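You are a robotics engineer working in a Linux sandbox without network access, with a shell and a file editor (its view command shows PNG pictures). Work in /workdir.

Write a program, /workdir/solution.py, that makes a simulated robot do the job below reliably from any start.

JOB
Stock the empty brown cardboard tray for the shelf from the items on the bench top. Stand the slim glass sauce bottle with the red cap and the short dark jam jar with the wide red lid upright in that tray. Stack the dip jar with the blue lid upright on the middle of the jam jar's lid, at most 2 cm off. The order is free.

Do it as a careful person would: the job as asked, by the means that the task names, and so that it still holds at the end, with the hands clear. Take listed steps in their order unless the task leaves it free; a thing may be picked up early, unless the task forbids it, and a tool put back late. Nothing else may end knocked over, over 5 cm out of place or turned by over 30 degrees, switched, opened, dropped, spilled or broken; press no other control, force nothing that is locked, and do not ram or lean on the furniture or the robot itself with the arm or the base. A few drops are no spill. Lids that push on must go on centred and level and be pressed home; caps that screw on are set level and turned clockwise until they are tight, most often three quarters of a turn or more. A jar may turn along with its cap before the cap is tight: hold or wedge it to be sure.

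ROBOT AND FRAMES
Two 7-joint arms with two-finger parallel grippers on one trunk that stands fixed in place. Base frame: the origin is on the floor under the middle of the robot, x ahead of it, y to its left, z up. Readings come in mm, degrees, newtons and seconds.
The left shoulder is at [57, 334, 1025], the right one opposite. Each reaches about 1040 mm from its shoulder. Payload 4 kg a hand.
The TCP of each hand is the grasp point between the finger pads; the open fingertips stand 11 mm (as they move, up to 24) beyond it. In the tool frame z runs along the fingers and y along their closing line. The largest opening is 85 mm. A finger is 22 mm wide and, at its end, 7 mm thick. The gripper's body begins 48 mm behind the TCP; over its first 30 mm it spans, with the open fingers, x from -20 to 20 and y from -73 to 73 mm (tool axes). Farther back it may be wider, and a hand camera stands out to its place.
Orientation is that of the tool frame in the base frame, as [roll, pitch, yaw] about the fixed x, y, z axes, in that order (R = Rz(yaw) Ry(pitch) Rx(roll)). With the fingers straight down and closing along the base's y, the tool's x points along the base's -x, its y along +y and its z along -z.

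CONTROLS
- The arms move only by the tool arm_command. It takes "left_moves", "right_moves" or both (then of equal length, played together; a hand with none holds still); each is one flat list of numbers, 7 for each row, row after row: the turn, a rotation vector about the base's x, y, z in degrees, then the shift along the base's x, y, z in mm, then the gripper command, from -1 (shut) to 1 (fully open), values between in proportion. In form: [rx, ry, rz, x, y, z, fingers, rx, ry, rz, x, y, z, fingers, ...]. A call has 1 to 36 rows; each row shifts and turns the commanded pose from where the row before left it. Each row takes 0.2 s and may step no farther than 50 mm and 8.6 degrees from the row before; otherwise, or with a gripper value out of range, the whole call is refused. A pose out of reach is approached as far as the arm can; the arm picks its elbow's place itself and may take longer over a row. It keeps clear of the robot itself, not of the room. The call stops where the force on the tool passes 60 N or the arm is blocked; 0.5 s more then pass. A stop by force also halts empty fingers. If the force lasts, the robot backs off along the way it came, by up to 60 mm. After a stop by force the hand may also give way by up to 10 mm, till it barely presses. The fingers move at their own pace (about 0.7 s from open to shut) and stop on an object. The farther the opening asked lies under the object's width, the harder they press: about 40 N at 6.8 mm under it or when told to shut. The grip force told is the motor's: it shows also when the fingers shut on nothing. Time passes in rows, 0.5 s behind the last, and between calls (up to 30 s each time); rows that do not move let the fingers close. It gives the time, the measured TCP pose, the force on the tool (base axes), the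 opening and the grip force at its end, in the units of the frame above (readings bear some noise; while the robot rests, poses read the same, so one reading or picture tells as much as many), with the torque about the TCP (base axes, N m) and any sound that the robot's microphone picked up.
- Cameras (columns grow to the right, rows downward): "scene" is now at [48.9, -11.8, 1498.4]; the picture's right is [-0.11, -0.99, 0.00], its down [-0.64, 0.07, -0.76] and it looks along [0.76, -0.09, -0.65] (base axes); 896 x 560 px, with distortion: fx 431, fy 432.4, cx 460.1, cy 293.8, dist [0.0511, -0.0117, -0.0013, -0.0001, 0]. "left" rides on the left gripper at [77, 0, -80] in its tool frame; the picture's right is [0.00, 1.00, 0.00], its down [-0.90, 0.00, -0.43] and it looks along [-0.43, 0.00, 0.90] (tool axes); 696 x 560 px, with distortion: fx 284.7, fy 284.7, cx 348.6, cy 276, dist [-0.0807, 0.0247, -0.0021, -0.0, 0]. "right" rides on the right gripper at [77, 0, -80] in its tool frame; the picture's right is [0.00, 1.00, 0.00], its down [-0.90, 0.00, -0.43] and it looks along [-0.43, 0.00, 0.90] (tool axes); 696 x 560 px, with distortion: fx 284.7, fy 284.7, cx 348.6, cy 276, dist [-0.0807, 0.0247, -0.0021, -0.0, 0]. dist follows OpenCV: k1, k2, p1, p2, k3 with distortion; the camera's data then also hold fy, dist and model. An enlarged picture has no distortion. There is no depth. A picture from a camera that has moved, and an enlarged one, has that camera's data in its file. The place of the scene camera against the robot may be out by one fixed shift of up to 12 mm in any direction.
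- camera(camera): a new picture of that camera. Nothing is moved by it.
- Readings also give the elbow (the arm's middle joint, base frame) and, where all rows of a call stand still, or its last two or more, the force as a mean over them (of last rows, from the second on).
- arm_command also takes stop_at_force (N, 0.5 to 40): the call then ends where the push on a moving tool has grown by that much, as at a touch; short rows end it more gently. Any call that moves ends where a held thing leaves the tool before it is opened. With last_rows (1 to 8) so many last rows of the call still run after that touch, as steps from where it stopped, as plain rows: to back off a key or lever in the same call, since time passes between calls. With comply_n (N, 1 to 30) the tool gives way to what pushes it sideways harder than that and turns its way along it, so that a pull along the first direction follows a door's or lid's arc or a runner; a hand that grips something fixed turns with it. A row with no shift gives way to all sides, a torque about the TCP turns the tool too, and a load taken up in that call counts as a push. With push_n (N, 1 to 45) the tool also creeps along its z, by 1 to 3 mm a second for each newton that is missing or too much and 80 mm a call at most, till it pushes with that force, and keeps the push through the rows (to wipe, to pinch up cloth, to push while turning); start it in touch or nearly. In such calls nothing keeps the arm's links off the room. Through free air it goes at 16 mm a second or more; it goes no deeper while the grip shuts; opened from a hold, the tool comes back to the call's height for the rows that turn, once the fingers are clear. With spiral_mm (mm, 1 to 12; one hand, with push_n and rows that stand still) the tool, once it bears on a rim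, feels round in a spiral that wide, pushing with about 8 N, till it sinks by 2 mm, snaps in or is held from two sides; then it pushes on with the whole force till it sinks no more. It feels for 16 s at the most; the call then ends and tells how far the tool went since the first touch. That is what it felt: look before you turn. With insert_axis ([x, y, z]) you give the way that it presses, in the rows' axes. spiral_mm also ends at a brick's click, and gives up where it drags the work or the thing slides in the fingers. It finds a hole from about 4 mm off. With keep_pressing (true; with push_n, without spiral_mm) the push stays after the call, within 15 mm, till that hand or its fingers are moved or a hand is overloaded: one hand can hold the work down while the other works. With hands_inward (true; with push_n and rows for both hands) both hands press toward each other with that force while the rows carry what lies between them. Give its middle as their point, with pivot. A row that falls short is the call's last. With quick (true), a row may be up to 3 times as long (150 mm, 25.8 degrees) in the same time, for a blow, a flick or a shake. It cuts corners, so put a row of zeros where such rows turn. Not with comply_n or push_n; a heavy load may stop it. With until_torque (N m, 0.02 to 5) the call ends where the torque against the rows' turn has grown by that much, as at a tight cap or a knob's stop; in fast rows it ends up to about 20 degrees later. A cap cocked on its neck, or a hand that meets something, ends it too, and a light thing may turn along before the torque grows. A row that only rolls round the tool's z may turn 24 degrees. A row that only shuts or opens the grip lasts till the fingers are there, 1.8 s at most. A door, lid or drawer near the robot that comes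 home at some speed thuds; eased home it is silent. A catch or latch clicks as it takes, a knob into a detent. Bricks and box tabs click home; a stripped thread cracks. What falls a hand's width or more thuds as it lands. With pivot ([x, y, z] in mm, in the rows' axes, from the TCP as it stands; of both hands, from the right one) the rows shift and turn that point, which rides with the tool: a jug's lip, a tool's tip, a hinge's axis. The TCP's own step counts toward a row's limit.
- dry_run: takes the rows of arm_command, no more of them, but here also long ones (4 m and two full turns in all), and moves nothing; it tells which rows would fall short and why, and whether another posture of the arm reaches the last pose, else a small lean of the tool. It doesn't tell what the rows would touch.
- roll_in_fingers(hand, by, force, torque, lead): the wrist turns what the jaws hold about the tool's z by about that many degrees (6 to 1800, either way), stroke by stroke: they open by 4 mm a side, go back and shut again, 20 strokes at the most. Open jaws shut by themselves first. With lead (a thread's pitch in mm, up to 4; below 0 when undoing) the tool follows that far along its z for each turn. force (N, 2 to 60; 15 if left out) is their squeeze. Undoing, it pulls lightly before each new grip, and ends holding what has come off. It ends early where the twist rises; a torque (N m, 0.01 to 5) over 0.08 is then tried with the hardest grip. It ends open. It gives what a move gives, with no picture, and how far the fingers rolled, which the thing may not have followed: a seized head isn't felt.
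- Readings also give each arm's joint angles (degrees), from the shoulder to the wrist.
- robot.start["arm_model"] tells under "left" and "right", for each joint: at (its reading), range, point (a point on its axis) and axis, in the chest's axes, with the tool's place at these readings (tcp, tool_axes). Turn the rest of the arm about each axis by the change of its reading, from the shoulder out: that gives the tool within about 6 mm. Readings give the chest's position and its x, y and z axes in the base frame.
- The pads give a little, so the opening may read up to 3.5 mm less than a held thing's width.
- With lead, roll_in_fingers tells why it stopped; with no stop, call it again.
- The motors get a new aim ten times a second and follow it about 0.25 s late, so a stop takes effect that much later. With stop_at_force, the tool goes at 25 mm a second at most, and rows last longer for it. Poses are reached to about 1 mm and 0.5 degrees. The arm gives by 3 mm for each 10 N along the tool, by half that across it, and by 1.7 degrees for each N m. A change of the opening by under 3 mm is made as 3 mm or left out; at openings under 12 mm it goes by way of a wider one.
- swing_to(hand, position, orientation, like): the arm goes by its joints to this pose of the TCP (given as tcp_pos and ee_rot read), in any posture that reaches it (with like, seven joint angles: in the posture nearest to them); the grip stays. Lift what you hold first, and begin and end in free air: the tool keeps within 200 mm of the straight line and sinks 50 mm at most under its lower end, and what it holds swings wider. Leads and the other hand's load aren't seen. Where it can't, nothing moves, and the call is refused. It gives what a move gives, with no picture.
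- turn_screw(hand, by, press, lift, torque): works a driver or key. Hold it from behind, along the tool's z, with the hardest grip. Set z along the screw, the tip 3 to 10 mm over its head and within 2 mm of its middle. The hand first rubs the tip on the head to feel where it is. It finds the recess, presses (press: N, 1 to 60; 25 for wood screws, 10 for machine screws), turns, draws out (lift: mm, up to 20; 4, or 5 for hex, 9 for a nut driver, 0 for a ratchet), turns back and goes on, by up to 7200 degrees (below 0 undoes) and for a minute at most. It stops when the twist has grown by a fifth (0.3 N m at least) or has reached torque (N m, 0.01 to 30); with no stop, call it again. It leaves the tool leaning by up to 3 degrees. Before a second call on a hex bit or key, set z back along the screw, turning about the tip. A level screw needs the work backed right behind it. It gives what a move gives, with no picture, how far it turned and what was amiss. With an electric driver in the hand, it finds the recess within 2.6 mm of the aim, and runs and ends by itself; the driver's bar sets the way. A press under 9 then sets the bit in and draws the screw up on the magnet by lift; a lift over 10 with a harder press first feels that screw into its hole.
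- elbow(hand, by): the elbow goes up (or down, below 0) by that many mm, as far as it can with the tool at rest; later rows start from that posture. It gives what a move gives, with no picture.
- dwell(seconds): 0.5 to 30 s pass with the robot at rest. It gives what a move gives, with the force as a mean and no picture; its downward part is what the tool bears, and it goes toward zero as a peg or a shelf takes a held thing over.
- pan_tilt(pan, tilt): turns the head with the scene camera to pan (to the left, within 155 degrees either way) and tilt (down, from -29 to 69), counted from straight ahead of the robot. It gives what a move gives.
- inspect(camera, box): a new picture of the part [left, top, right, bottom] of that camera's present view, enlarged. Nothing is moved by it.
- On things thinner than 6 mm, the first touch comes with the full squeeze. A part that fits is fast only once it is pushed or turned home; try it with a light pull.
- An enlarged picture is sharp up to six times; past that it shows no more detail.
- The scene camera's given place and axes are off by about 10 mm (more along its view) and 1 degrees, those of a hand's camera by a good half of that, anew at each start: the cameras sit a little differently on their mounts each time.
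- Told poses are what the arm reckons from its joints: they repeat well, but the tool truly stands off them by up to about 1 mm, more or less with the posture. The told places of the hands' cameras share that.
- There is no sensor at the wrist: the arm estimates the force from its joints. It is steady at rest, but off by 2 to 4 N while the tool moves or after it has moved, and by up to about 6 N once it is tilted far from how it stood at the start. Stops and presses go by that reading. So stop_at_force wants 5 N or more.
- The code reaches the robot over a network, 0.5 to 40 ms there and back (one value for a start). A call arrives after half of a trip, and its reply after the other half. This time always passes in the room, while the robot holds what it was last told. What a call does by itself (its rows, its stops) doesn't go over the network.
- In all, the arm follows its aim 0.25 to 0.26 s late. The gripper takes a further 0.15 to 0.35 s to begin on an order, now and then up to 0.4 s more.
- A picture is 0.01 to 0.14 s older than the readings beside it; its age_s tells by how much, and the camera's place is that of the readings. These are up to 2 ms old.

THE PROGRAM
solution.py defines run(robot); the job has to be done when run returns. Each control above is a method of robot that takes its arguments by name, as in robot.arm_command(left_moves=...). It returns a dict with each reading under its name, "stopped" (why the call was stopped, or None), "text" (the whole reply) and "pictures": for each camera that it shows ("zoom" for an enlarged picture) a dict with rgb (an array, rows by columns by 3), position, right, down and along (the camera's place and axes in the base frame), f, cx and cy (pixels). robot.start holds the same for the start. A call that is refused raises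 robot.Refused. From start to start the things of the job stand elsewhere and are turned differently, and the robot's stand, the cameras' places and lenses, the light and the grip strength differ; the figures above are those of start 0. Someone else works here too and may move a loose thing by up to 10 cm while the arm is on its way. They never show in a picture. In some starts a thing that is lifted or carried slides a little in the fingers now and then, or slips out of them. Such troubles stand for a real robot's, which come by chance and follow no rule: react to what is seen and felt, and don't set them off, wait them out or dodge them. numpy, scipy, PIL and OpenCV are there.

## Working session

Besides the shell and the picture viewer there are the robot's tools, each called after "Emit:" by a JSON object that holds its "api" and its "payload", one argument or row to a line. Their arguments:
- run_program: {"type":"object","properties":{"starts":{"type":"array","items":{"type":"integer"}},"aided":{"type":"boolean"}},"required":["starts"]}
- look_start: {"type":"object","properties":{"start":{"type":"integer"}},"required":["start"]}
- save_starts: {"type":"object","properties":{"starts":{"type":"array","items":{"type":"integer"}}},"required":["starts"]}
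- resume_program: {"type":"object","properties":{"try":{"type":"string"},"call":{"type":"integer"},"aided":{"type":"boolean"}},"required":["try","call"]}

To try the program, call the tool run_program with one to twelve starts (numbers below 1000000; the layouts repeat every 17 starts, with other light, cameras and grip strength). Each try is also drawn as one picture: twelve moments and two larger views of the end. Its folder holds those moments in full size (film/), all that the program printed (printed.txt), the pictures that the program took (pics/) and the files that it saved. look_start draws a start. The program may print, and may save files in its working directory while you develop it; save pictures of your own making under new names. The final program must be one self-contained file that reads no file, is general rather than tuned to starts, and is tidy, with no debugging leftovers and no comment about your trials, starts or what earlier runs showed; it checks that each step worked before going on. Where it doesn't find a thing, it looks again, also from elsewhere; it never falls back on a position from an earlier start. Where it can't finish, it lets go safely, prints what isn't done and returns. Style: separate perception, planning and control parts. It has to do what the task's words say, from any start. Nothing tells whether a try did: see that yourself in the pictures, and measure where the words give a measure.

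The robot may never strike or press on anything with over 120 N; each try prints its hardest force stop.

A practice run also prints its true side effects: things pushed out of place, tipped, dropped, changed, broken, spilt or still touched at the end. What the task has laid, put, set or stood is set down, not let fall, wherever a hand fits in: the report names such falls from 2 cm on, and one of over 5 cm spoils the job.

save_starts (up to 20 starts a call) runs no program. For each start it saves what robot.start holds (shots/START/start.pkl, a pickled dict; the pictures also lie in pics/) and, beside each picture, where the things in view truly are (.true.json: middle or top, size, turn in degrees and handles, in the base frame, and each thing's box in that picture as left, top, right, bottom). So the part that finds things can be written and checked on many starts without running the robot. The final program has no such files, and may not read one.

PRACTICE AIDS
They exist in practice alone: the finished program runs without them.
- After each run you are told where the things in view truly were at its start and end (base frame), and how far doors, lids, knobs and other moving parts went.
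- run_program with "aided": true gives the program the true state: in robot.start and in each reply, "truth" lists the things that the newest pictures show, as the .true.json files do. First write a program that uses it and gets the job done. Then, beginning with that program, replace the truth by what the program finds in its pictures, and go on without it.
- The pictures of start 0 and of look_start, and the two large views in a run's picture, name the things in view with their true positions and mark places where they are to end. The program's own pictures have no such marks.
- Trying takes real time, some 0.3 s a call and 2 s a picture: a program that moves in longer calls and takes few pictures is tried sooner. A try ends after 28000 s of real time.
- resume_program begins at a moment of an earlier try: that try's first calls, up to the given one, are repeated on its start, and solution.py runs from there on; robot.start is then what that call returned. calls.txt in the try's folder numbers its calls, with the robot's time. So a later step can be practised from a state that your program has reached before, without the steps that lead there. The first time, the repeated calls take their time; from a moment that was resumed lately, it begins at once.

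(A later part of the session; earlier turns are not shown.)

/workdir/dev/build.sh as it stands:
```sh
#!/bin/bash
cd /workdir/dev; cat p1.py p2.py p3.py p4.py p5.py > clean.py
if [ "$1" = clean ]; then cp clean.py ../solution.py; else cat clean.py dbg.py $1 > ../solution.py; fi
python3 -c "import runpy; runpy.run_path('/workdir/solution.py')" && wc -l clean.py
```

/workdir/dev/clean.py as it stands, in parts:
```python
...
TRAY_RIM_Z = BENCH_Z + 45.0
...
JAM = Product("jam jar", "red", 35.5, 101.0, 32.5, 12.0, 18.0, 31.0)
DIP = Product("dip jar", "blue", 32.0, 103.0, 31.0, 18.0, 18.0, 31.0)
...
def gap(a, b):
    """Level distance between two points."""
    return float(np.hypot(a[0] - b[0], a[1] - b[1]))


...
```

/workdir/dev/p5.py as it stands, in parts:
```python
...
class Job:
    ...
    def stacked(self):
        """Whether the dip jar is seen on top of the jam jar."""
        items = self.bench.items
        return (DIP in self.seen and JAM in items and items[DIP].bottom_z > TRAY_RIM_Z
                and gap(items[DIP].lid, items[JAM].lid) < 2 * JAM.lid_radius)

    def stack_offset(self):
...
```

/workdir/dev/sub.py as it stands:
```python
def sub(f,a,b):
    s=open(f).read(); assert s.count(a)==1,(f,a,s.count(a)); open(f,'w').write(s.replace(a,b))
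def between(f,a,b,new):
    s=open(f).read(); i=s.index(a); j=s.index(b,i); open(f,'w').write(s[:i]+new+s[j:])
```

Emit:
{"api": "run_program", "payload": {
  "starts": [138,139,140,141,142,143,144,145],
  "aided": true
}}

```text
start 138: the program ran to its end; ended at 144 s after 158 calls; force stops 0; side effects: none; picture: runs/016_start138/film.png
truly, at the start (base frame, mm): red chilli sauce bottle middle [706.0, -438.0, 857.0], turned 64.0 degrees; delivery tray top [659.0, 111.0, 764.0], turned 0.0 degrees; small jam jar middle [705.0, 325.0, 809.0], turned -15.0 degrees; mint dip jar middle [590.0, -270.0, 810.0], turned -33.0 degrees; small jam lid middle [705.0, 325.0, 855.0], turned -15.0 degrees; mint dip lid middle [590.0, -270.0, 854.0], turned -33.0 degrees; cardboard delivery tray middle [659.0, 111.0, 782.0], turned 0.0 degrees; red chilli sauce cap middle [706.0, -438.0, 948.0], turned 64.0 degrees
truly, at the end (base frame, mm): red chilli sauce bottle middle [751.0, 63.0, 861.0], turned 103.0 degrees; delivery tray top [659.0, 111.0, 764.0], turned 0.0 degrees; small jam jar middle [633.0, 147.0, 813.0], turned -33.0 degrees; mint dip jar middle [633.0, 149.0, 915.0], turned 1.0 degrees; small jam lid middle [633.0, 147.0, 859.0], turned -33.0 degrees; mint dip lid middle [633.0, 149.0, 960.0], turned 1.0 degrees
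truly, parts that move: spray bottle trigger turns from 0 (shut) to 20 (open) degrees: -0 at the start, -0 to -0 on the way, -0 at the end; relish carton front flap turns from 0 (shut) to 150 (open) degrees: -0 at the start, -0 to -0 on the way, -0 at the end; clear key slides from 0 (shut) to 3 (open) mm: -0 at the start, -0 to -0 on the way, -0 at the end; power switch slides from 0 (shut) to 10 (open) mm: 10 at the start, 10 to 10 on the way, 10 at the end; print key slides from 0 (shut) to 3 (open) mm: -0 at the start, -0 to -0 on the way, -0 at the end; left stock cupboard door turns from 0 (shut) to 108 (open) degrees: 0 at the start, 0 to 0 on the way, 0 at the end; right stock cupboard door turns from 0 (shut) to 108 (open) degrees: 0 at the start, 0 to 0 on the way, 0 at the end
Looking again: the right arm stopped short: the held thing left the tool.
Done: the bottle and the jam jar stand in the tray, and the dip jar stands on the jam jar, 1 mm off its middle.

start 139: the program ran to its end; ended at 166 s after 167 calls; force stops 0; side effects: none; picture: runs/016_start139/film.png
truly, at the start (base frame, mm): red chilli sauce bottle middle [644.0, -180.0, 857.0], turned -133.0 degrees; delivery tray top [617.0, 86.0, 764.0], turned -81.0 degrees; small jam jar middle [682.0, 328.0, 809.0], turned 75.0 degrees; mint dip jar middle [659.0, -284.0, 810.0], turned -96.0 degrees; small jam lid middle [682.0, 328.0, 855.0], turned 75.0 degrees; cardboard delivery tray middle [617.0, 86.0, 782.0], turned -81.0 degrees; red chilli sauce cap middle [644.0, -180.0, 948.0], turned -133.0 degrees
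truly, at the end (base frame, mm): red chilli sauce bottle middle [674.0, -3.0, 861.0], turned -120.0 degrees; delivery tray top [617.0, 86.0, 764.0], turned -81.0 degrees; small jam jar middle [601.0, 128.0, 813.0], turned 56.0 degrees; mint dip jar middle [603.0, 128.0, 915.0], turned -61.0 degrees; small jam lid middle [601.0, 128.0, 859.0], turned 56.0 degrees; mint dip lid middle [603.0, 128.0, 960.0], turned -61.0 degrees
truly, parts that move: relish carton front flap turns from 0 (shut) to 150 (open) degrees: -0 at the start, -0 to -0 on the way, -0 at the end; clear key slides from 0 (shut) to 3 (open) mm: -0 at the start, -0 to -0 on the way, -0 at the end; print key slides from 0 (shut) to 3 (open) mm: -0 at the start, -0 to -0 on the way, -0 at the end; power switch slides from 0 (shut) to 10 (open) mm: 10 at the start, 10 to 10 on the way, 10 at the end; left stock cupboard door turns from 0 (shut) to 108 (open) degrees: 0 at the start, 0 to 0 on the way, 0 at the end; spray bottle trigger turns from 0 (shut) to 20 (open) degrees: -0 at the start, -0 to -0 on the way, -0 at the end; right stock cupboard door turns from 0 (shut) to 108 (open) degrees: 0 at the start, 0 to 0 on the way, 0 at the end
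Looking again: the right arm stopped short: the held thing left the tool.
Done: the bottle and the jam jar stand in the tray, and the dip jar stands on the jam jar, 1 mm off its middle.

start 140: the program ran to its end; ended at 145 s after 158 calls; force stops 0; side effects: none; picture: runs/016_start140/film.png
truly, at the start (base frame, mm): red chilli sauce bottle middle [737.0, -319.0, 857.0], turned 44.0 degrees; delivery tray top [666.0, -39.0, 764.0], turned -86.0 degrees; small jam jar middle [623.0, 329.0, 809.0], turned -169.0 degrees; mint dip jar middle [635.0, -385.0, 810.0], turned -91.0 degrees; small jam lid middle [623.0, 329.0, 855.0], turned -169.0 degrees
truly, at the end (base frame, mm): red chilli sauce bottle middle [720.0, -125.0, 861.0], turned 60.0 degrees; delivery tray top [666.0, -39.0, 764.0], turned -86.0 degrees; small jam jar middle [650.0, 6.0, 813.0], turned 166.0 degrees; mint dip jar middle [651.0, 7.0, 915.0], turned -52.0 degrees; small jam lid middle [650.0, 6.0, 859.0], turned 166.0 degrees; red chilli sauce cap middle [720.0, -125.0, 952.0], turned 60.0 degrees
truly, parts that move: relish carton front flap turns from 0 (shut) to 150 (open) degrees: -0 at the start, -0 to -0 on the way, -0 at the end; spray bottle trigger turns from 0 (shut) to 20 (open) degrees: -0 at the start, -0 to -0 on the way, -0 at the end; left stock cupboard door turns from 0 (shut) to 108 (open) degrees: 0 at the start, 0 to 0 on the way, 0 at the end; right stock cupboard door turns from 0 (shut) to 108 (open) degrees: 0 at the start, 0 to 0 on the way, 0 at the end
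Looking again: the right arm stopped short: the held thing left the tool.
Done: the bottle and the jam jar stand in the tray, and the dip jar stands on the jam jar, 1 mm off its middle.

start 141: the program ran to its end; ended at 162 s after 181 calls; force stops 0; side effects: none; picture: runs/016_start141/film.png
truly, at the start (base frame, mm): red chilli sauce bottle middle [767.0, -257.0, 857.0], turned -149.0 degrees; delivery tray top [620.0, -17.0, 764.0], turned -84.0 degrees; small jam jar middle [705.0, 344.0, 809.0], turned -110.0 degrees; mint dip jar middle [635.0, -371.0, 810.0], turned 30.0 degrees; small jam lid middle [705.0, 344.0, 855.0], turned -110.0 degrees; mint dip lid middle [635.0, -371.0, 854.0], turned 30.0 degrees; red chilli sauce cap middle [767.0, -257.0, 948.0], turned -149.0 degrees; cardboard delivery tray middle [620.0, -17.0, 782.0], turned -84.0 degrees
truly, at the end (base frame, mm): red chilli sauce bottle middle [683.0, -106.0, 861.0], turned -134.0 degrees; delivery tray top [620.0, -17.0, 764.0], turned -84.0 degrees; small jam jar middle [602.0, 21.0, 813.0], turned -141.0 degrees; mint dip jar middle [602.0, 21.0, 915.0], turned 70.0 degrees; small jam lid middle [602.0, 21.0, 859.0], turned -141.0 degrees; red chilli sauce cap middle [684.0, -106.0, 952.0], turned -134.0 degrees; mint dip lid middle [602.0, 21.0, 960.0], turned 70.0 degrees
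truly, parts that move: relish carton front flap turns from 0 (shut) to 150 (open) degrees: -0 at the start, -0 to -0 on the way, -0 at the end; spray bottle trigger turns from 0 (shut) to 20 (open) degrees: -0 at the start, -0 to -0 on the way, -0 at the end; relish carton right flap turns from 0 (shut) to 150 (open) degrees: -0 at the start, -0 to -0 on the way, -0 at the end; clear key slides from 0 (shut) to 3 (open) mm: -0 at the start, -0 to -0 on the way, -0 at the end; print key slides from 0 (shut) to 3 (open) mm: -0 at the start, -0 to -0 on the way, -0 at the end; power switch slides from 0 (shut) to 10 (open) mm: 10 at the start, 10 to 10 on the way, 10 at the end; label printer hood turns from 0 (shut) to 100 (open) degrees: -0 at the start, -0 to -0 on the way, -0 at the end; left stock cupboard door turns from 0 (shut) to 108 (open) degrees: 0 at the start, 0 to 0 on the way, 0 at the end
Looking again: the right arm stopped short: the held thing left the tool.
Done: the bottle and the jam jar stand in the tray, and the dip jar stands on the jam jar, 2 mm off its middle.

start 142: the program crashed; ended at 117 s after 121 calls; force stops 0; side effects: seat dip tipped; seat dip was dropped, not set down; picture: runs/016_start142/film.png
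truly, at the start (base frame, mm): red chilli sauce bottle middle [585.0, -401.0, 857.0], turned 88.0 degrees; delivery tray top [604.0, -31.0, 764.0], turned 1.0 degrees; small jam jar middle [661.0, 156.0, 809.0], turned 148.0 degrees; mint dip jar middle [532.0, -283.0, 810.0], turned 9.0 degrees; small jam lid middle [661.0, 156.0, 855.0], turned 148.0 degrees; red chilli sauce cap middle [585.0, -401.0, 948.0], turned 88.0 degrees; mint dip lid middle [532.0, -283.0, 854.0], turned 9.0 degrees
truly, at the end (base frame, mm): red chilli sauce bottle middle [703.0, -75.0, 861.0], turned 117.0 degrees; delivery tray top [604.0, -31.0, 764.0], turned 1.0 degrees; small jam jar middle [597.0, 3.0, 813.0], turned 133.0 degrees; mint dip jar middle [576.0, -247.0, 792.0], turned -2.0 degrees; small jam lid middle [597.0, 3.0, 859.0], turned 133.0 degrees; mint dip lid middle [574.0, -291.0, 792.0], turned -2.0 degrees; red chilli sauce cap middle [703.0, -75.0, 952.0], turned 117.0 degrees
truly, parts that move: relish carton front flap turns from 0 (shut) to 150 (open) degrees: -0 at the start, -0 to -0 on the way, -0 at the end; left stock cupboard door turns from 0 (shut) to 108 (open) degrees: 0 at the start, 0 to 0 on the way, 0 at the end; right stock cupboard door turns from 0 (shut) to 108 (open) degrees: 0 at the start, 0 to 0 on the way, 0 at the end
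Looking again: the right arm stopped short: the held thing left the tool.
Traceback (most recent call last):
  File "solution.py", line 1506, in run
    try: _clean_run(_Fault(robot))
         ~~~~~~~~~~^^^^^^^^^^^^^^^
  File "solution.py", line 1394, in run
    job.run()
    ~~~~~~~^^
  File "solution.py", line 1367, in run
    self.survey()
    ~~~~~~~~~~~^^
  File "solution.py", line 1315, in survey
    self.seen = self.eyes.update(views, suspects=self.uncovered())
                                                 ~~~~~~~~~~~~~~^^
  File "solution.py", line 1306, in uncovered
    return [product for product in PRODUCTS if product is not JAM or not self.stacked()]
                                                                         ~~~~~~~~~~~~^^
  File "solution.py", line 1332, in stacked
    return (DIP in self.seen and JAM in items and items[DIP].bottom_z > TRAY_RIM_Z
                                                  ~~~~~^^^^^
KeyError: Product(name='dip jar', colour='blue', radius=32.0, height=103.0, lid_radius=31.0, lid_height=18.0, shoulder_depth=18.0, grip_depth=31.0)

start 143: the program crashed; ended at 124 s after 125 calls; force stops 0; side effects: seat dip was dropped, not set down; picture: runs/016_start143/film.png
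truly, at the start (base frame, mm): red chilli sauce bottle middle [665.0, -438.0, 857.0], turned 147.0 degrees; delivery tray top [750.0, 0.0, 764.0], turned -90.0 degrees; small jam jar middle [801.0, 236.0, 809.0], turned 178.0 degrees; mint dip jar middle [758.0, -460.0, 810.0], turned -91.0 degrees; small jam lid middle [801.0, 236.0, 855.0], turned 178.0 degrees; red chilli sauce cap middle [665.0, -438.0, 948.0], turned 147.0 degrees
truly, at the end (base frame, mm): red chilli sauce bottle middle [800.0, -85.0, 861.0], turned 176.0 degrees; delivery tray top [750.0, 0.0, 764.0], turned -90.0 degrees; small jam jar middle [728.0, 45.0, 813.0], turned 165.0 degrees; mint dip jar middle [691.0, -21.0, 819.0], turned -55.0 degrees; small jam lid middle [728.0, 45.0, 859.0], turned 165.0 degrees
truly, parts that move: relish carton front flap turns from 0 (shut) to 150 (open) degrees: -0 at the start, -0 to -0 on the way, -0 at the end; clear key slides from 0 (shut) to 3 (open) mm: -0 at the start, -0 to -0 on the way, -0 at the end; print key slides from 0 (shut) to 3 (open) mm: -0 at the start, -0 to -0 on the way, -0 at the end; power switch slides from 0 (shut) to 10 (open) mm: 10 at the start, 10 to 10 on the way, 10 at the end; left stock cupboard door turns from 0 (shut) to 108 (open) degrees: 0 at the start, 0 to 0 on the way, 0 at the end; spray bottle trigger turns from 0 (shut) to 20 (open) degrees: -0 at the start, -0 to -0 on the way, -0 at the end; right stock cupboard door turns from 0 (shut) to 108 (open) degrees: 0 at the start, 0 to 0 on the way, 0 at the end
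Looking again: the right arm stopped short: the held thing left the tool.
Traceback (most recent call last):
  File "solution.py", line 1506, in run
    try: _clean_run(_Fault(robot))
         ~~~~~~~~~~^^^^^^^^^^^^^^^
  File "solution.py", line 1394, in run
    job.run()
    ~~~~~~~^^
  File "solution.py", line 1367, in run
    self.survey()
    ~~~~~~~~~~~^^
  File "solution.py", line 1315, in survey
    self.seen = self.eyes.update(views, suspects=self.uncovered())
                                                 ~~~~~~~~~~~~~~^^
  File "solution.py", line 1306, in uncovered
    return [product for product in PRODUCTS if product is not JAM or not self.stacked()]
                                                                         ~~~~~~~~~~~~^^
  File "solution.py", line 1332, in stacked
    return (DIP in self.seen and JAM in items and items[DIP].bottom_z > TRAY_RIM_Z
                                                  ~~~~~^^^^^
KeyError: Product(name='dip jar', colour='blue', radius=32.0, height=103.0, lid_radius=31.0, lid_height=18.0, shoulder_depth=18.0, grip_depth=31.0)

start 144: the program crashed; ended at 120 s after 122 calls; force stops 0; side effects: none; picture: runs/016_start144/film.png
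truly, at the start (base frame, mm): red chilli sauce bottle middle [652.0, -248.0, 857.0], turned 105.0 degrees; delivery tray top [697.0, -45.0, 764.0], turned -100.0 degrees; small jam jar middle [703.0, 173.0, 809.0], turned 92.0 degrees; mint dip jar middle [690.0, -455.0, 810.0], turned -98.0 degrees; small jam lid middle [703.0, 173.0, 855.0], turned 92.0 degrees; red chilli sauce cap middle [652.0, -248.0, 948.0], turned 105.0 degrees
truly, at the end (base frame, mm): red chilli sauce bottle middle [727.0, -142.0, 861.0], turned 114.0 degrees; delivery tray top [697.0, -45.0, 764.0], turned -100.0 degrees; small jam jar middle [688.0, 3.0, 813.0], turned 78.0 degrees; mint dip jar middle [669.0, -8.0, 915.0], turned -32.0 degrees; small jam lid middle [688.0, 3.0, 859.0], turned 78.0 degrees; red chilli sauce cap middle [727.0, -142.0, 952.0], turned 114.0 degrees
truly, parts that move: left stock cupboard door turns from 0 (shut) to 108 (open) degrees: 0 at the start, 0 to 0 on the way, 0 at the end; right stock cupboard door turns from 0 (shut) to 108 (open) degrees: 0 at the start, 0 to 0 on the way, 0 at the end
Looking again: the right arm stopped short: the held thing left the tool.
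Traceback (most recent call last):
  File "solution.py", line 1506, in run
    try: _clean_run(_Fault(robot))
         ~~~~~~~~~~^^^^^^^^^^^^^^^
  File "solution.py", line 1394, in run
    job.run()
    ~~~~~~~^^
  File "solution.py", line 1367, in run
    self.survey()
    ~~~~~~~~~~~^^
  File "solution.py", line 1315, in survey
    self.seen = self.eyes.update(views, suspects=self.uncovered())
                                                 ~~~~~~~~~~~~~~^^
  File "solution.py", line 1306, in uncovered
    return [product for product in PRODUCTS if product is not JAM or not self.stacked()]
                                                                         ~~~~~~~~~~~~^^
  File "solution.py", line 1332, in stacked
    return (DIP in self.seen and JAM in items and items[DIP].bottom_z > TRAY_RIM_Z
                                                  ~~~~~^^^^^
KeyError: Product(name='dip jar', colour='blue', radius=32.0, height=103.0, lid_radius=31.0, lid_height=18.0, shoulder_depth=18.0, grip_depth=31.0)

start 145: the program ran to its end; ended at 142 s after 158 calls; force stops 0; side effects: none; picture: runs/016_start145/film.png
truly, at the start (base frame, mm): red chilli sauce bottle middle [578.0, -374.0, 857.0], turned -71.0 degrees; delivery tray top [700.0, 0.0, 764.0], turned -90.0 degrees; small jam jar middle [738.0, 212.0, 809.0], turned 97.0 degrees; mint dip jar middle [611.0, -457.0, 810.0], turned 179.0 degrees; small jam lid middle [738.0, 212.0, 855.0], turned 97.0 degrees; red chilli sauce cap middle [578.0, -374.0, 948.0], turned -71.0 degrees; mint dip lid middle [611.0, -457.0, 854.0], turned 179.0 degrees
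truly, at the end (base frame, mm): red chilli sauce bottle middle [747.0, -94.0, 861.0], turned -55.0 degrees; delivery tray top [700.0, 0.0, 764.0], turned -90.0 degrees; small jam jar middle [684.0, 42.0, 813.0], turned 83.0 degrees; mint dip jar middle [681.0, 42.0, 915.0], turned -134.0 degrees; small jam lid middle [684.0, 42.0, 859.0], turned 83.0 degrees; red chilli sauce cap middle [747.0, -94.0, 952.0], turned -55.0 degrees; mint dip lid middle [681.0, 42.0, 960.0], turned -134.0 degrees
truly, parts that move: relish carton front flap turns from 0 (shut) to 150 (open) degrees: -0 at the start, -0 to -0 on the way, -0 at the end; clear key slides from 0 (shut) to 3 (open) mm: -0 at the start, -0 to -0 on the way, -0 at the end; power switch slides from 0 (shut) to 10 (open) mm: 10 at the start, 10 to 10 on the way, 10 at the end; left stock cupboard door turns from 0 (shut) to 108 (open) degrees: 0 at the start, 0 to 0 on the way, 0 at the end; print key slides from 0 (shut) to 3 (open) mm: -0 at the start, -0 to -0 on the way, -0 at the end; check scale tare button slides from 0 (shut) to 2 (open) mm: -0 at the start, -0 to -0 on the way, -0 at the end; right stock cupboard door turns from 0 (shut) to 108 (open) degrees: 0 at the start, 0 to 0 on the way, 0 at the end
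Looking again: the right arm stopped short: the held thing left the tool.
Done: the bottle and the jam jar stand in the tray, and the dip jar stands on the jam jar, 5 mm off its middle.
```

```bash
cd /workdir/dev && python3 - <<'E'
from sub import *
sub('p5.py','''        items = self.bench.items
        return (DIP in self.seen and JAM in items and items[DIP].bottom_z > TRAY_RIM_Z
                and gap(items[DIP].lid, items[JAM].lid) < 2 * JAM.lid_radius)
''','''        dip, jam = self.bench.items.get(DIP), self.bench.items.get(JAM)
        if dip is None or jam is None or DIP not in self.seen:
            return False
        return dip.bottom_z > TRAY_RIM_Z and gap(dip.lid, jam.lid) < 2 * JAM.lid_radius
''')
E
./build.sh x_fault.py; for s in 138 139 140 141 145; do grep -A3 FAULT ../runs/016_start$s/log.txt | cut -c1-200; done
```

```text
1398 clean.py
FAULT sauce bottle 426
  37.7 run.deliver                  r [742, -16, 1009] w38.4 g0 F0.4   B[739, -52, 857] D[590, -270, 810] J[705, 325, 809] T[659, 111, 764]
SETBACK the right arm stopped short: the held thing left the tool
  39.1 give_up.set_fingers          r [742, -16, 1009] w0.0 g31 F0.4   B[739, -52, 857] D[590, -270, 810] J[705, 325, 809] T[659, 111, 764]
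FAULT dip jar 505
 117.5 run.deliver                  r [603, 129, 955] w72.0 g0 F-0.4   B[674, -3, 861] D[598, 116, 916]/2 J[601, 128, 813] T[617, 86, 764]
SETBACK the right arm stopped short: the held thing left the tool
 119.2 give_up.set_fingers          r [603, 129, 956] w61.6 g29 F-0.5   B[674, -3, 861] D[595, 122, 915] J[601, 128, 813] T[617, 86, 764]
FAULT sauce bottle 108
  41.1 run.deliver                  r [723, -198, 1010] w38.4 g0 F0.9   B[730, -249, 857] D[635, -385, 810] J[623, 329, 809] T[666, -39, 764]
SETBACK the right arm stopped short: the held thing left the tool
  42.2 give_up.set_fingers          r [723, -198, 1010] w0.0 g35 F0.9   B[732, -248, 857]/1 D[635, -385, 810] J[623, 329, 809] T[666, -39, 764]
FAULT sauce bottle 20
  31.9 run.deliver                  r [765, -256, 973] w38.4 g0 F-1.4   B[770, -254, 857]/1 D[635, -371, 810] J[705, 344, 809] T[620, -17, 764]
SETBACK the right arm stopped short: the held thing left the tool
  33.3 give_up.set_fingers          r [765, -256, 973] w28.9 g36 F-1.4   B[771, -256, 857] D[635, -371, 810] J[705, 344, 809] T[620, -17, 764]
FAULT sauce bottle 335
  36.9 run.deliver                  r [746, -94, 1008] w38.3 g0 F0.9   B[727, -92, 861]/1 D[611, -457, 810] J[738, 212, 809] T[700, 0, 764]
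SETBACK the right arm stopped short: the held thing left the tool
  38.2 give_up.set_fingers          r [746, -94, 1008] w0.0 g32 F0.9   B[728, -91, 861] D[611, -457, 810] J[738, 212, 809] T[700, 0, 764]
```

Emit:
{"api": "run_program", "payload": {
  "starts": [142,143,144,146,148,149,150,151],
  "aided": true
}}

```text
start 142: the program ran to its end; ended at 136 s after 147 calls; force stops 0; side effects: seat dip tipped; seat dip was dropped, not set down; picture: runs/017_start142/film.png
truly, at the start (base frame, mm): red chilli sauce bottle middle [585.0, -401.0, 857.0], turned 88.0 degrees; delivery tray top [604.0, -31.0, 764.0], turned 1.0 degrees; small jam jar middle [661.0, 156.0, 809.0], turned 148.0 degrees; mint dip jar middle [532.0, -283.0, 810.0], turned 9.0 degrees; small jam lid middle [661.0, 156.0, 855.0], turned 148.0 degrees; red chilli sauce cap middle [585.0, -401.0, 948.0], turned 88.0 degrees; mint dip lid middle [532.0, -283.0, 854.0], turned 9.0 degrees
truly, at the end (base frame, mm): red chilli sauce bottle middle [703.0, -76.0, 861.0], turned 117.0 degrees; delivery tray top [604.0, -31.0, 764.0], turned 1.0 degrees; small jam jar middle [593.0, 8.0, 813.0], turned 133.0 degrees; mint dip jar middle [513.0, -46.0, 796.0], turned 27.0 degrees; small jam lid middle [593.0, 8.0, 859.0], turned 133.0 degrees; red chilli sauce cap middle [703.0, -76.0, 952.0], turned 117.0 degrees
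truly, parts that move: relish carton front flap turns from 0 (shut) to 150 (open) degrees: -0 at the start, -0 to -0 on the way, -0 at the end; left stock cupboard door turns from 0 (shut) to 108 (open) degrees: 0 at the start, 0 to 0 on the way, 0 at the end; right stock cupboard door turns from 0 (shut) to 108 (open) degrees: 0 at the start, 0 to 0 on the way, 0 at the end; clear key slides from 0 (shut) to 3 (open) mm: -0 at the start, -0 to -0 on the way, -0 at the end; print key slides from 0 (shut) to 3 (open) mm: -0 at the start, -0 to -0 on the way, -0 at the end; spray bottle trigger turns from 0 (shut) to 20 (open) degrees: -0 at the start, -0 to -0 on the way, -0 at the end; relish carton right flap turns from 0 (shut) to 150 (open) degrees: -0 at the start, -0 to -0 on the way, -0 at the end
Looking again: the right arm stopped short: the held thing left the tool.
Not done: the dip jar is not stacked on the jam jar in the tray.

start 143: the program ran to its end; ended at 156 s after 158 calls; force stops 0; side effects: none; picture: runs/017_start143/film.png
truly, at the start (base frame, mm): red chilli sauce bottle middle [665.0, -438.0, 857.0], turned 147.0 degrees; delivery tray top [750.0, 0.0, 764.0], turned -90.0 degrees; small jam jar middle [801.0, 236.0, 809.0], turned 178.0 degrees; mint dip jar middle [758.0, -460.0, 810.0], turned -91.0 degrees; small jam lid middle [801.0, 236.0, 855.0], turned 178.0 degrees; red chilli sauce cap middle [665.0, -438.0, 948.0], turned 147.0 degrees
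truly, at the end (base frame, mm): red chilli sauce bottle middle [799.0, -85.0, 861.0], turned 176.0 degrees; delivery tray top [750.0, 0.0, 764.0], turned -90.0 degrees; small jam jar middle [728.0, 45.0, 813.0], turned 166.0 degrees; mint dip jar middle [728.0, 43.0, 915.0], turned -66.0 degrees; small jam lid middle [728.0, 45.0, 859.0], turned 166.0 degrees
truly, parts that move: relish carton front flap turns from 0 (shut) to 150 (open) degrees: -0 at the start, -0 to -0 on the way, -0 at the end; clear key slides from 0 (shut) to 3 (open) mm: -0 at the start, -0 to -0 on the way, -0 at the end; print key slides from 0 (shut) to 3 (open) mm: -0 at the start, -0 to -0 on the way, -0 at the end; power switch slides from 0 (shut) to 10 (open) mm: 10 at the start, 10 to 10 on the way, 10 at the end; left stock cupboard door turns from 0 (shut) to 108 (open) degrees: 0 at the start, 0 to 0 on the way, 0 at the end; spray bottle trigger turns from 0 (shut) to 20 (open) degrees: -0 at the start, -0 to -0 on the way, -0 at the end; right stock cupboard door turns from 0 (shut) to 108 (open) degrees: 0 at the start, 0 to 0 on the way, 0 at the end
Looking again: the right arm stopped short: the held thing left the tool.
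Done: the bottle and the jam jar stand in the tray, and the dip jar stands on the jam jar, 3 mm off its middle.

start 144: the program ran to its end; ended at 149 s after 147 calls; force stops 0; side effects: seat dip tipped; picture: runs/017_start144/film.png
truly, at the start (base frame, mm): red chilli sauce bottle middle [652.0, -248.0, 857.0], turned 105.0 degrees; delivery tray top [697.0, -45.0, 764.0], turned -100.0 degrees; small jam jar middle [703.0, 173.0, 809.0], turned 92.0 degrees; mint dip jar middle [690.0, -455.0, 810.0], turned -98.0 degrees; small jam lid middle [703.0, 173.0, 855.0], turned 92.0 degrees; red chilli sauce cap middle [652.0, -248.0, 948.0], turned 105.0 degrees
truly, at the end (base frame, mm): red chilli sauce bottle middle [727.0, -142.0, 861.0], turned 113.0 degrees; delivery tray top [697.0, -45.0, 764.0], turned -100.0 degrees; small jam jar middle [687.0, 2.0, 813.0], turned 78.0 degrees; mint dip jar middle [685.0, -102.0, 796.0], turned 152.0 degrees; small jam lid middle [687.0, 2.0, 859.0], turned 78.0 degrees; red chilli sauce cap middle [727.0, -142.0, 952.0], turned 113.0 degrees; mint dip lid middle [665.0, -141.0, 796.0], turned 152.0 degrees
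truly, parts that move: left stock cupboard door turns from 0 (shut) to 108 (open) degrees: 0 at the start, 0 to 0 on the way, 0 at the end; right stock cupboard door turns from 0 (shut) to 108 (open) degrees: 0 at the start, 0 to 0 on the way, 0 at the end
Looking again: the right arm stopped short: the held thing left the tool.
Looking again: no hand can take the dip jar to its place.
Looking again: no hand can take the dip jar to its place.
Looking again: no hand can take the dip jar to its place.
Looking again: no hand can take the dip jar to its place.
Looking again: no hand can take the dip jar to its place.
Not done: the dip jar is not stacked on the jam jar in the tray.

start 146: the program ran to its end; ended at 154 s after 158 calls; force stops 0; side effects: none; picture: runs/017_start146/film.png
truly, at the start (base frame, mm): red chilli sauce bottle middle [664.0, -401.0, 857.0], turned -157.0 degrees; delivery tray top [750.0, 50.0, 764.0], turned -90.0 degrees; small jam jar middle [766.0, 267.0, 809.0], turned 114.0 degrees; mint dip jar middle [749.0, -327.0, 810.0], turned -8.0 degrees; small jam lid middle [766.0, 267.0, 855.0], turned 114.0 degrees; red chilli sauce cap middle [664.0, -401.0, 948.0], turned -157.0 degrees
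truly, at the end (base frame, mm): red chilli sauce bottle middle [804.0, -42.0, 861.0], turned -129.0 degrees; delivery tray top [750.0, 50.0, 764.0], turned -90.0 degrees; small jam jar middle [734.0, 91.0, 813.0], turned 99.0 degrees; mint dip jar middle [736.0, 93.0, 915.0], turned 20.0 degrees; small jam lid middle [734.0, 91.0, 859.0], turned 99.0 degrees; mint dip lid middle [736.0, 93.0, 960.0], turned 20.0 degrees
truly, parts that move: relish carton front flap turns from 0 (shut) to 150 (open) degrees: -0 at the start, -0 to -0 on the way, -0 at the end; clear key slides from 0 (shut) to 3 (open) mm: -0 at the start, -0 to -0 on the way, -0 at the end; power switch slides from 0 (shut) to 10 (open) mm: 10 at the start, 10 to 10 on the way, 10 at the end; print key slides from 0 (shut) to 3 (open) mm: -0 at the start, -0 to -0 on the way, -0 at the end; left stock cupboard door turns from 0 (shut) to 108 (open) degrees: 0 at the start, 0 to 0 on the way, 0 at the end; spray bottle trigger turns from 0 (shut) to 20 (open) degrees: -0 at the start, -0 to -0 on the way, -0 at the end; right stock cupboard door turns from 0 (shut) to 108 (open) degrees: 0 at the start, 0 to 0 on the way, 0 at the end
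Looking again: the right arm stopped short: the held thing left the tool.
Done: the bottle and the jam jar stand in the tray, and the dip jar stands on the jam jar, 2 mm off its middle.

start 148: the program ran to its end; ended at 172 s after 183 calls; force stops 0; side effects: none; picture: runs/017_start148/film.png
truly, at the start (base frame, mm): red chilli sauce bottle middle [666.0, -315.0, 857.0], turned 79.0 degrees; delivery tray top [588.0, 39.0, 764.0], turned 96.0 degrees; small jam jar middle [565.0, 269.0, 809.0], turned 66.0 degrees; mint dip jar middle [599.0, -407.0, 810.0], turned 18.0 degrees; small jam lid middle [565.0, 269.0, 855.0], turned 66.0 degrees; cardboard delivery tray middle [588.0, 39.0, 782.0], turned 96.0 degrees; mint dip lid middle [599.0, -407.0, 854.0], turned 18.0 degrees
truly, at the end (base frame, mm): red chilli sauce bottle middle [643.0, -51.0, 861.0], turned 103.0 degrees; delivery tray top [588.0, 39.0, 764.0], turned 96.0 degrees; small jam jar middle [581.0, 88.0, 813.0], turned 49.0 degrees; mint dip jar middle [581.0, 86.0, 915.0], turned 48.0 degrees; small jam lid middle [581.0, 88.0, 859.0], turned 49.0 degrees; mint dip lid middle [581.0, 86.0, 960.0], turned 48.0 degrees; red chilli sauce cap middle [643.0, -51.0, 952.0], turned 103.0 degrees
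truly, parts that move: spray bottle trigger turns from 0 (shut) to 20 (open) degrees: -0 at the start, -0 to -0 on the way, -0 at the end; relish carton front flap turns from 0 (shut) to 150 (open) degrees: -0 at the start, -0 to -0 on the way, -0 at the end; left stock cupboard door turns from 0 (shut) to 108 (open) degrees: 0 at the start, 0 to 0 on the way, 0 at the end; right stock cupboard door turns from 0 (shut) to 108 (open) degrees: 0 at the start, 0 to 0 on the way, 0 at the end
Looking again: the right arm stopped short: the held thing left the tool.
Looking again: the right arm stopped short: stopped in row 4 (right hand): the held thing left the tool; the commanded pose is now the measured one.
Done: the bottle and the jam jar stand in the tray, and the dip jar stands on the jam jar, 1 mm off its middle.

start 149: the program ran to its end; ended at 151 s after 158 calls; force stops 0; side effects: none; picture: runs/017_start149/film.png
truly, at the start (base frame, mm): red chilli sauce bottle middle [722.0, -327.0, 857.0], turned 37.0 degrees; delivery tray top [642.0, 21.0, 764.0], turned -90.0 degrees; small jam jar middle [615.0, 276.0, 809.0], turned -82.0 degrees; mint dip jar middle [599.0, -462.0, 810.0], turned 94.0 degrees; small jam lid middle [615.0, 276.0, 855.0], turned -82.0 degrees; mint dip lid middle [599.0, -462.0, 854.0], turned 94.0 degrees
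truly, at the end (base frame, mm): red chilli sauce bottle middle [691.0, -68.0, 861.0], turned 60.0 degrees; delivery tray top [642.0, 21.0, 764.0], turned -90.0 degrees; small jam jar middle [621.0, 66.0, 813.0], turned -101.0 degrees; mint dip jar middle [620.0, 66.0, 915.0], turned 136.0 degrees; small jam lid middle [621.0, 66.0, 859.0], turned -101.0 degrees; mint dip lid middle [620.0, 66.0, 960.0], turned 136.0 degrees; red chilli sauce cap middle [691.0, -68.0, 952.0], turned 60.0 degrees
truly, parts that move: relish carton front flap turns from 0 (shut) to 150 (open) degrees: -0 at the start, -0 to -0 on the way, -0 at the end; spray bottle trigger turns from 0 (shut) to 20 (open) degrees: -0 at the start, -0 to -0 on the way, -0 at the end; relish carton right flap turns from 0 (shut) to 150 (open) degrees: -0 at the start, -0 to -0 on the way, -0 at the end; power switch slides from 0 (shut) to 10 (open) mm: 10 at the start, 10 to 10 on the way, 10 at the end; clear key slides from 0 (shut) to 3 (open) mm: -0 at the start, -0 to -0 on the way, -0 at the end; left stock cupboard door turns from 0 (shut) to 108 (open) degrees: 0 at the start, 0 to 0 on the way, 0 at the end; right stock cupboard door turns from 0 (shut) to 108 (open) degrees: 0 at the start, 0 to 0 on the way, 0 at the end
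Looking again: the right arm stopped short: the held thing left the tool.
Done: the bottle and the jam jar stand in the tray, and the dip jar stands on the jam jar, 1 mm off its middle.

start 150: the program ran to its end; ended at 153 s after 162 calls; force stops 0; side effects: none; picture: runs/017_start150/film.png
truly, at the start (base frame, mm): red chilli sauce bottle middle [652.0, -211.0, 857.0], turned -134.0 degrees; delivery tray top [639.0, 84.0, 764.0], turned 80.0 degrees; small jam jar middle [728.0, 419.0, 809.0], turned -128.0 degrees; mint dip jar middle [633.0, -359.0, 810.0], turned -85.0 degrees; small jam lid middle [728.0, 419.0, 855.0], turned -128.0 degrees; red chilli sauce cap middle [652.0, -211.0, 948.0], turned -134.0 degrees; mint dip lid middle [633.0, -359.0, 854.0], turned -85.0 degrees; cardboard delivery tray middle [639.0, 84.0, 782.0], turned 80.0 degrees
truly, at the end (base frame, mm): red chilli sauce bottle middle [671.0, -11.0, 861.0], turned -119.0 degrees; delivery tray top [639.0, 84.0, 764.0], turned 80.0 degrees; small jam jar middle [631.0, 132.0, 813.0], turned -155.0 degrees; mint dip jar middle [630.0, 134.0, 915.0], turned -40.0 degrees; small jam lid middle [631.0, 132.0, 859.0], turned -155.0 degrees; mint dip lid middle [630.0, 134.0, 960.0], turned -40.0 degrees
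truly, parts that move: clear key slides from 0 (shut) to 3 (open) mm: -0 at the start, -0 to -0 on the way, -0 at the end; power switch slides from 0 (shut) to 10 (open) mm: 10 at the start, 10 to 10 on the way, 10 at the end; print key slides from 0 (shut) to 3 (open) mm: -0 at the start, -0 to -0 on the way, -0 at the end; left stock cupboard door turns from 0 (shut) to 108 (open) degrees: 0 at the start, 0 to 0 on the way, 0 at the end; right stock cupboard door turns from 0 (shut) to 108 (open) degrees: 0 at the start, 0 to 0 on the way, 0 at the end
Looking again: the right arm stopped short: the held thing left the tool.
Done: the bottle and the jam jar stand in the tray, and the dip jar stands on the jam jar, 1 mm off its middle.

start 151: the program ran to its end; ended at 160 s after 175 calls; force stops 0; side effects: none; picture: runs/017_start151/film.png
truly, at the start (base frame, mm): red chilli sauce bottle middle [680.0, -491.0, 857.0], turned -145.0 degrees; delivery tray top [686.0, 31.0, 764.0], turned -92.0 degrees; small jam jar middle [729.0, 343.0, 809.0], turned -165.0 degrees; mint dip jar middle [582.0, -418.0, 810.0], turned 118.0 degrees; small jam lid middle [729.0, 343.0, 855.0], turned -165.0 degrees; mint dip lid middle [582.0, -418.0, 854.0], turned 118.0 degrees; red chilli sauce cap middle [680.0, -491.0, 948.0], turned -145.0 degrees; cardboard delivery tray middle [686.0, 31.0, 782.0], turned -92.0 degrees
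truly, at the end (base frame, mm): red chilli sauce bottle middle [734.0, -61.0, 861.0], turned -109.0 degrees; delivery tray top [686.0, 31.0, 764.0], turned -92.0 degrees; small jam jar middle [665.0, 72.0, 813.0], turned 171.0 degrees; mint dip jar middle [666.0, 73.0, 915.0], turned 164.0 degrees; small jam lid middle [665.0, 72.0, 859.0], turned 171.0 degrees; mint dip lid middle [666.0, 73.0, 960.0], turned 164.0 degrees; red chilli sauce cap middle [734.0, -61.0, 952.0], turned -109.0 degrees
truly, parts that move: spray bottle trigger turns from 0 (shut) to 20 (open) degrees: -0 at the start, -0 to -0 on the way, -0 at the end; relish carton front flap turns from 0 (shut) to 150 (open) degrees: -0 at the start, -0 to -0 on the way, -0 at the end; clear key slides from 0 (shut) to 3 (open) mm: -0 at the start, -0 to -0 on the way, -0 at the end; power switch slides from 0 (shut) to 10 (open) mm: 10 at the start, 10 to 10 on the way, 10 at the end; print key slides from 0 (shut) to 3 (open) mm: -0 at the start, -0 to -0 on the way, -0 at the end; left stock cupboard door turns from 0 (shut) to 108 (open) degrees: 0 at the start, 0 to 0 on the way, 0 at the end; right stock cupboard door turns from 0 (shut) to 108 (open) degrees: 0 at the start, 0 to 0 on the way, 0 at the end
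Looking again: the right arm stopped short: the held thing left the tool.
Done: the bottle and the jam jar stand in the tray, and the dip jar stands on the jam jar, 0 mm off its middle.
```

```bash
cd /workdir/runs; grep -B6 -A4 "stopped in row 4" 017_start148/log.txt | cut -c1-230 | head -40; echo; grep -A22 FAULT 017_start142/log.txt | cut -c1-220; echo; grep -B3 -A14 FAULT 017_start144/log.txt | cut -c1-220
```

```text
       see sau[639.6, -51.3, 951.5]l5s8r9 jam[581.8, 88.5, 859.0]s9l9r9 dip[544.3, -33.1, 858.0]s9l9r9 ([587.0, 37.0], 96) 0.5s
 127.2 run.approach                 r [545, -33, 906] w85.0 g0 F2.2   B[643, -51, 861] D[547, -33, 814] J[581, 87, 813] T[588, 39, 764]
       see sau[639.6, -51.3, 951.5]l5 jam[578.6, 86.3, 859.0]s9r9l9 dip[544.5, -33.2, 858.0]s8l8r9 ([587.0, 37.0], 96) 0.4s
 131.2 approach.feel                r [545, -32, 837] w85.0 g0 F1.1   B[643, -51, 861] D[547, -33, 814] J[581, 87, 813] T[588, 39, 764]
       see sau[639.6, -51.3, 951.5]l5s9 jam[578.6, 86.3, 859.0]s9l9 dip[544.8, -33.1, 858.0]s4l7r8 ([587.0, 37.0], 96) 0.4s
 133.4 take.set_fingers             r [545, -33, 837] w62.8 g45 F0.8   B[643, -51, 861] D[547, -32, 814] J[581, 87, 813] T[588, 39, 764]
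 134.8 run.deliver                  r [544, -33, 917] w51.5 g1 F1.1 STOP stopped in row 4 (right hand): the held thing left the tool; the commanded pose is now the measured   B[643, -51, 861] D[543, -30, 814] J[581, 87, 813] T[588
SETBACK the right arm stopped short: stopped in row 4 (right hand): the held thing left the tool; the commanded pose is now the measured one
 136.1 give_up.set_fingers          r [544, -32, 917] w0.0 g36 F1.3   B[643, -51, 861] D[543, -30, 814] J[581, 87, 813] T[588, 39, 764]
SETBACK the dip jar slipped out of the fingers
 137.9 withdraw.set_fingers         r [544, -32, 917] w84.6 g0 F1.4   B[643, -51, 861] D[543, -30, 814] J[581, 87, 813] T[588, 39, 764]
 139.6 rest.rise                    r [544, -33, 1041] w84.6 g0 F1.1   B[643, -51, 861] D[543, -30, 814] J[581, 87, 813] T[588, 39, 764]

FAULT dip jar 191
 108.0 run.deliver                  r [579, -96, 944] w73.7 g0 F0.0   B[703, -76, 861] D[513, -46, 796]/90 J[593, 8, 813] T[604, -31, 764]
SETBACK the right arm stopped short: the held thing left the tool
 109.8 give_up.set_fingers          r [579, -96, 944] w0.0 g27 F0.0   B[703, -76, 861] D[513, -46, 796]/90 J[593, 8, 813] T[604, -31, 764]
SETBACK the dip jar slipped out of the fingers
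 111.5 withdraw.set_fingers         r [579, -96, 944] w85.1 g0 F0.1   B[703, -76, 861] D[513, -46, 796]/90 J[593, 8, 813] T[604, -31, 764]
 113.0 rest.rise                    r [580, -96, 1040] w85.1 g0 F-0.5   B[703, -76, 861] D[513, -46, 796]/90 J[593, 8, 813] T[604, -31, 764]
 115.5 withdraw.rest                r [510, -420, 1090] w85.1 g0 F1.3   B[703, -76, 861] D[513, -46, 796]/90 J[593, 8, 813] T[604, -31, 764]
       see sau[702.7, -76.1, 951.5]r8l7s9 jam[590.5, 0.8, 859.0]s9l9r9 ([606.0, -33.0], 2) 0.5s
       cal True {'s': [-0.0, 6.2, -30.3, -0.5, -0.0, -1.3], 'l': [1.1, 7.2, -9.1, -0.3, -0.1, 0.4], 'r': [-2.6, 5.6, -6.7, -0.5, 0.3, 0.2]}
 118.6 run.survey                   l [620, 461, 1090] w85.1 g0 F2.3   B[703, -76, 861] D[513, -46, 796]/90 J[593, 8, 813] T[604, -31, 764]
       see sau[702.7, -76.1, 951.5]r8s9 jam[590.5, 0.8, 859.0]s9r9 ([606.0, -32.0], 1) 0.4s
 121.0 run.survey                   l [720, 299, 1090] w85.1 g0 F1.1   B[703, -76, 861] D[513, -46, 796]/90 J[593, 8, 813] T[604, -31, 764]
       see sau[702.7, -76.1, 951.5]r8s9 jam[590.5, 0.8, 859.0]s9r9 ([606.0, -33.0], 1) 0.4s
 123.3 run.survey                   l [619, 120, 1090] w85.1 g0 F-0.4   B[703, -76, 861] D[513, -46, 796]/90 J[593, 8, 813] T[604, -31, 764]
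       see sau[702.7, -76.1, 951.5]r8s9l9 jam[590.5, 0.8, 859.0]l6s9r9 ([604.0, -32.0], 2) 0.4s
 126.3 survey.rest                  l [510, 421, 1090] w85.1 g0 F0.1   B[703, -76, 861] D[513, -46, 796]/90 J[593, 8, 813] T[604, -31, 764]
 128.2 run.survey                   r [620, -460, 1091] w85.1 g0 F1.1   B[703, -76, 861] D[513, -46, 796]/90 J[593, 8, 813] T[604, -31, 764]
       see sau[702.7, -76.1, 951.5]l6s9 jam[590.5, 0.8, 859.0]s9l9 ([605.0, -34.0], 2) 0.4s
 130.5 run.survey                   r [720, -300, 1090] w85.1 g0 F0.1   B[703, -76, 861] D[513, -46, 796]/90 J[593, 8, 813] T[604, -31, 764]
       see sau[702.7, -76.1, 951.5]l6s9r9 jam[590.5, 0.8, 859.0]s9l9 ([605.0, -34.0], 2) 0.4s
 133.0 run.survey                   r [619, -121, 1090] w85.1 g0 F0.0   B[703, -76, 861] D[513, -46, 796]/90 J[593, 8, 813] T[604, -31, 764]
       see sau[702.7, -76.1, 951.5]l7s9r9 jam[590.5, 0.8, 859.0]r7s9l9 ([605.0, -34.0], 2) 0.4s

 104.9 run.deliver                  r [660, -290, 858] w63.5 g44 F-0.2   B[726, -142, 861] D[660, -291, 836] J[687, 2, 813] T[697, -45, 764]
       hold dip jar slid [-0.3, -0.0, 0.6] turn 0.7 foot [659.0, -290.1, 786.5]
       see sau[725.5, -141.3, 951.5]s9 jam[686.1, 2.6, 859.0]s9l9 ([697.0, -46.0], 81) 0.3s
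FAULT dip jar 513
 109.5 run.deliver                  r [686, 2, 953] w73.7 g0 F0.6  ['heard: thud'] B[726, -142, 861] D[681, -100, 796]/90 J[687, 2, 813] T[697, -45, 764]
SETBACK the right arm stopped short: the held thing left the tool
 111.0 give_up.set_fingers          r [686, 2, 953] w0.0 g35 F0.4   B[727, -142, 861] D[685, -102, 796]/90 J[687, 2, 813] T[697, -45, 764]
SETBACK the dip jar slipped out of the fingers
 112.9 withdraw.set_fingers         r [686, 2, 953] w84.7 g0 F-0.2   B[727, -142, 861] D[685, -102, 796]/90 J[687, 2, 813] T[697, -45, 764]
 114.5 rest.rise                    r [686, 2, 1040] w84.7 g0 F-1.8   B[727, -142, 861] D[685, -102, 796]/90 J[687, 2, 813] T[697, -45, 764]
 117.5 withdraw.rest                r [510, -420, 1090] w84.7 g0 F0.2   B[727, -142, 861] D[685, -102, 796]/90 J[687, 2, 813] T[697, -45, 764]
       see sau[725.5, -141.3, 951.5]r9s9 jam[686.1, 2.6, 859.0]r9s9l9 dip[666.1, -138.7, 796.0]/90@-115s8l8r8 ([697.0, -45.0], 80) 0.8s
       cal True {'s': [8.4, 1.8, 9.2, 0.0, -1.2, 0.3], 'l': [3.9, 1.3, 0.4, -0.1, -0.1, -0.1], 'r': [-2.9, 1.4, 1.6, -0.1, 0.1, -0.6]}
       plan dip[666.1, -138.7, 796.0]/90@-115 turning_spot 90.0 right 72.1 92 21 0 5
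 124.9 run.approach                 r [691, -82, 1040] w84.7 g0 F-0.1   B[727, -142, 861] D[685, -102, 796]/90 J[687, 2, 813] T[697, -45, 764]
       see sau[725.4, -141.0, 951.5]r9 jam[686.1, 2.6, 859.0]r8s9l9 dip[664.8, -139.5, 796.0]/90@-118s8r8l8 ([697.0, -45.0], 80) 0.9s
       plan dip[664.8, -139.5, 796.0]/90@-118 turning_spot 90.0 right 72.1 92 28 0 5
 127.5 run.approach                 r [660, -66, 1040] w84.7 g0 F-0.7   B[727, -142, 861] D[685, -102, 796]/90 J[687, 2, 813] T[697, -45, 764]
```

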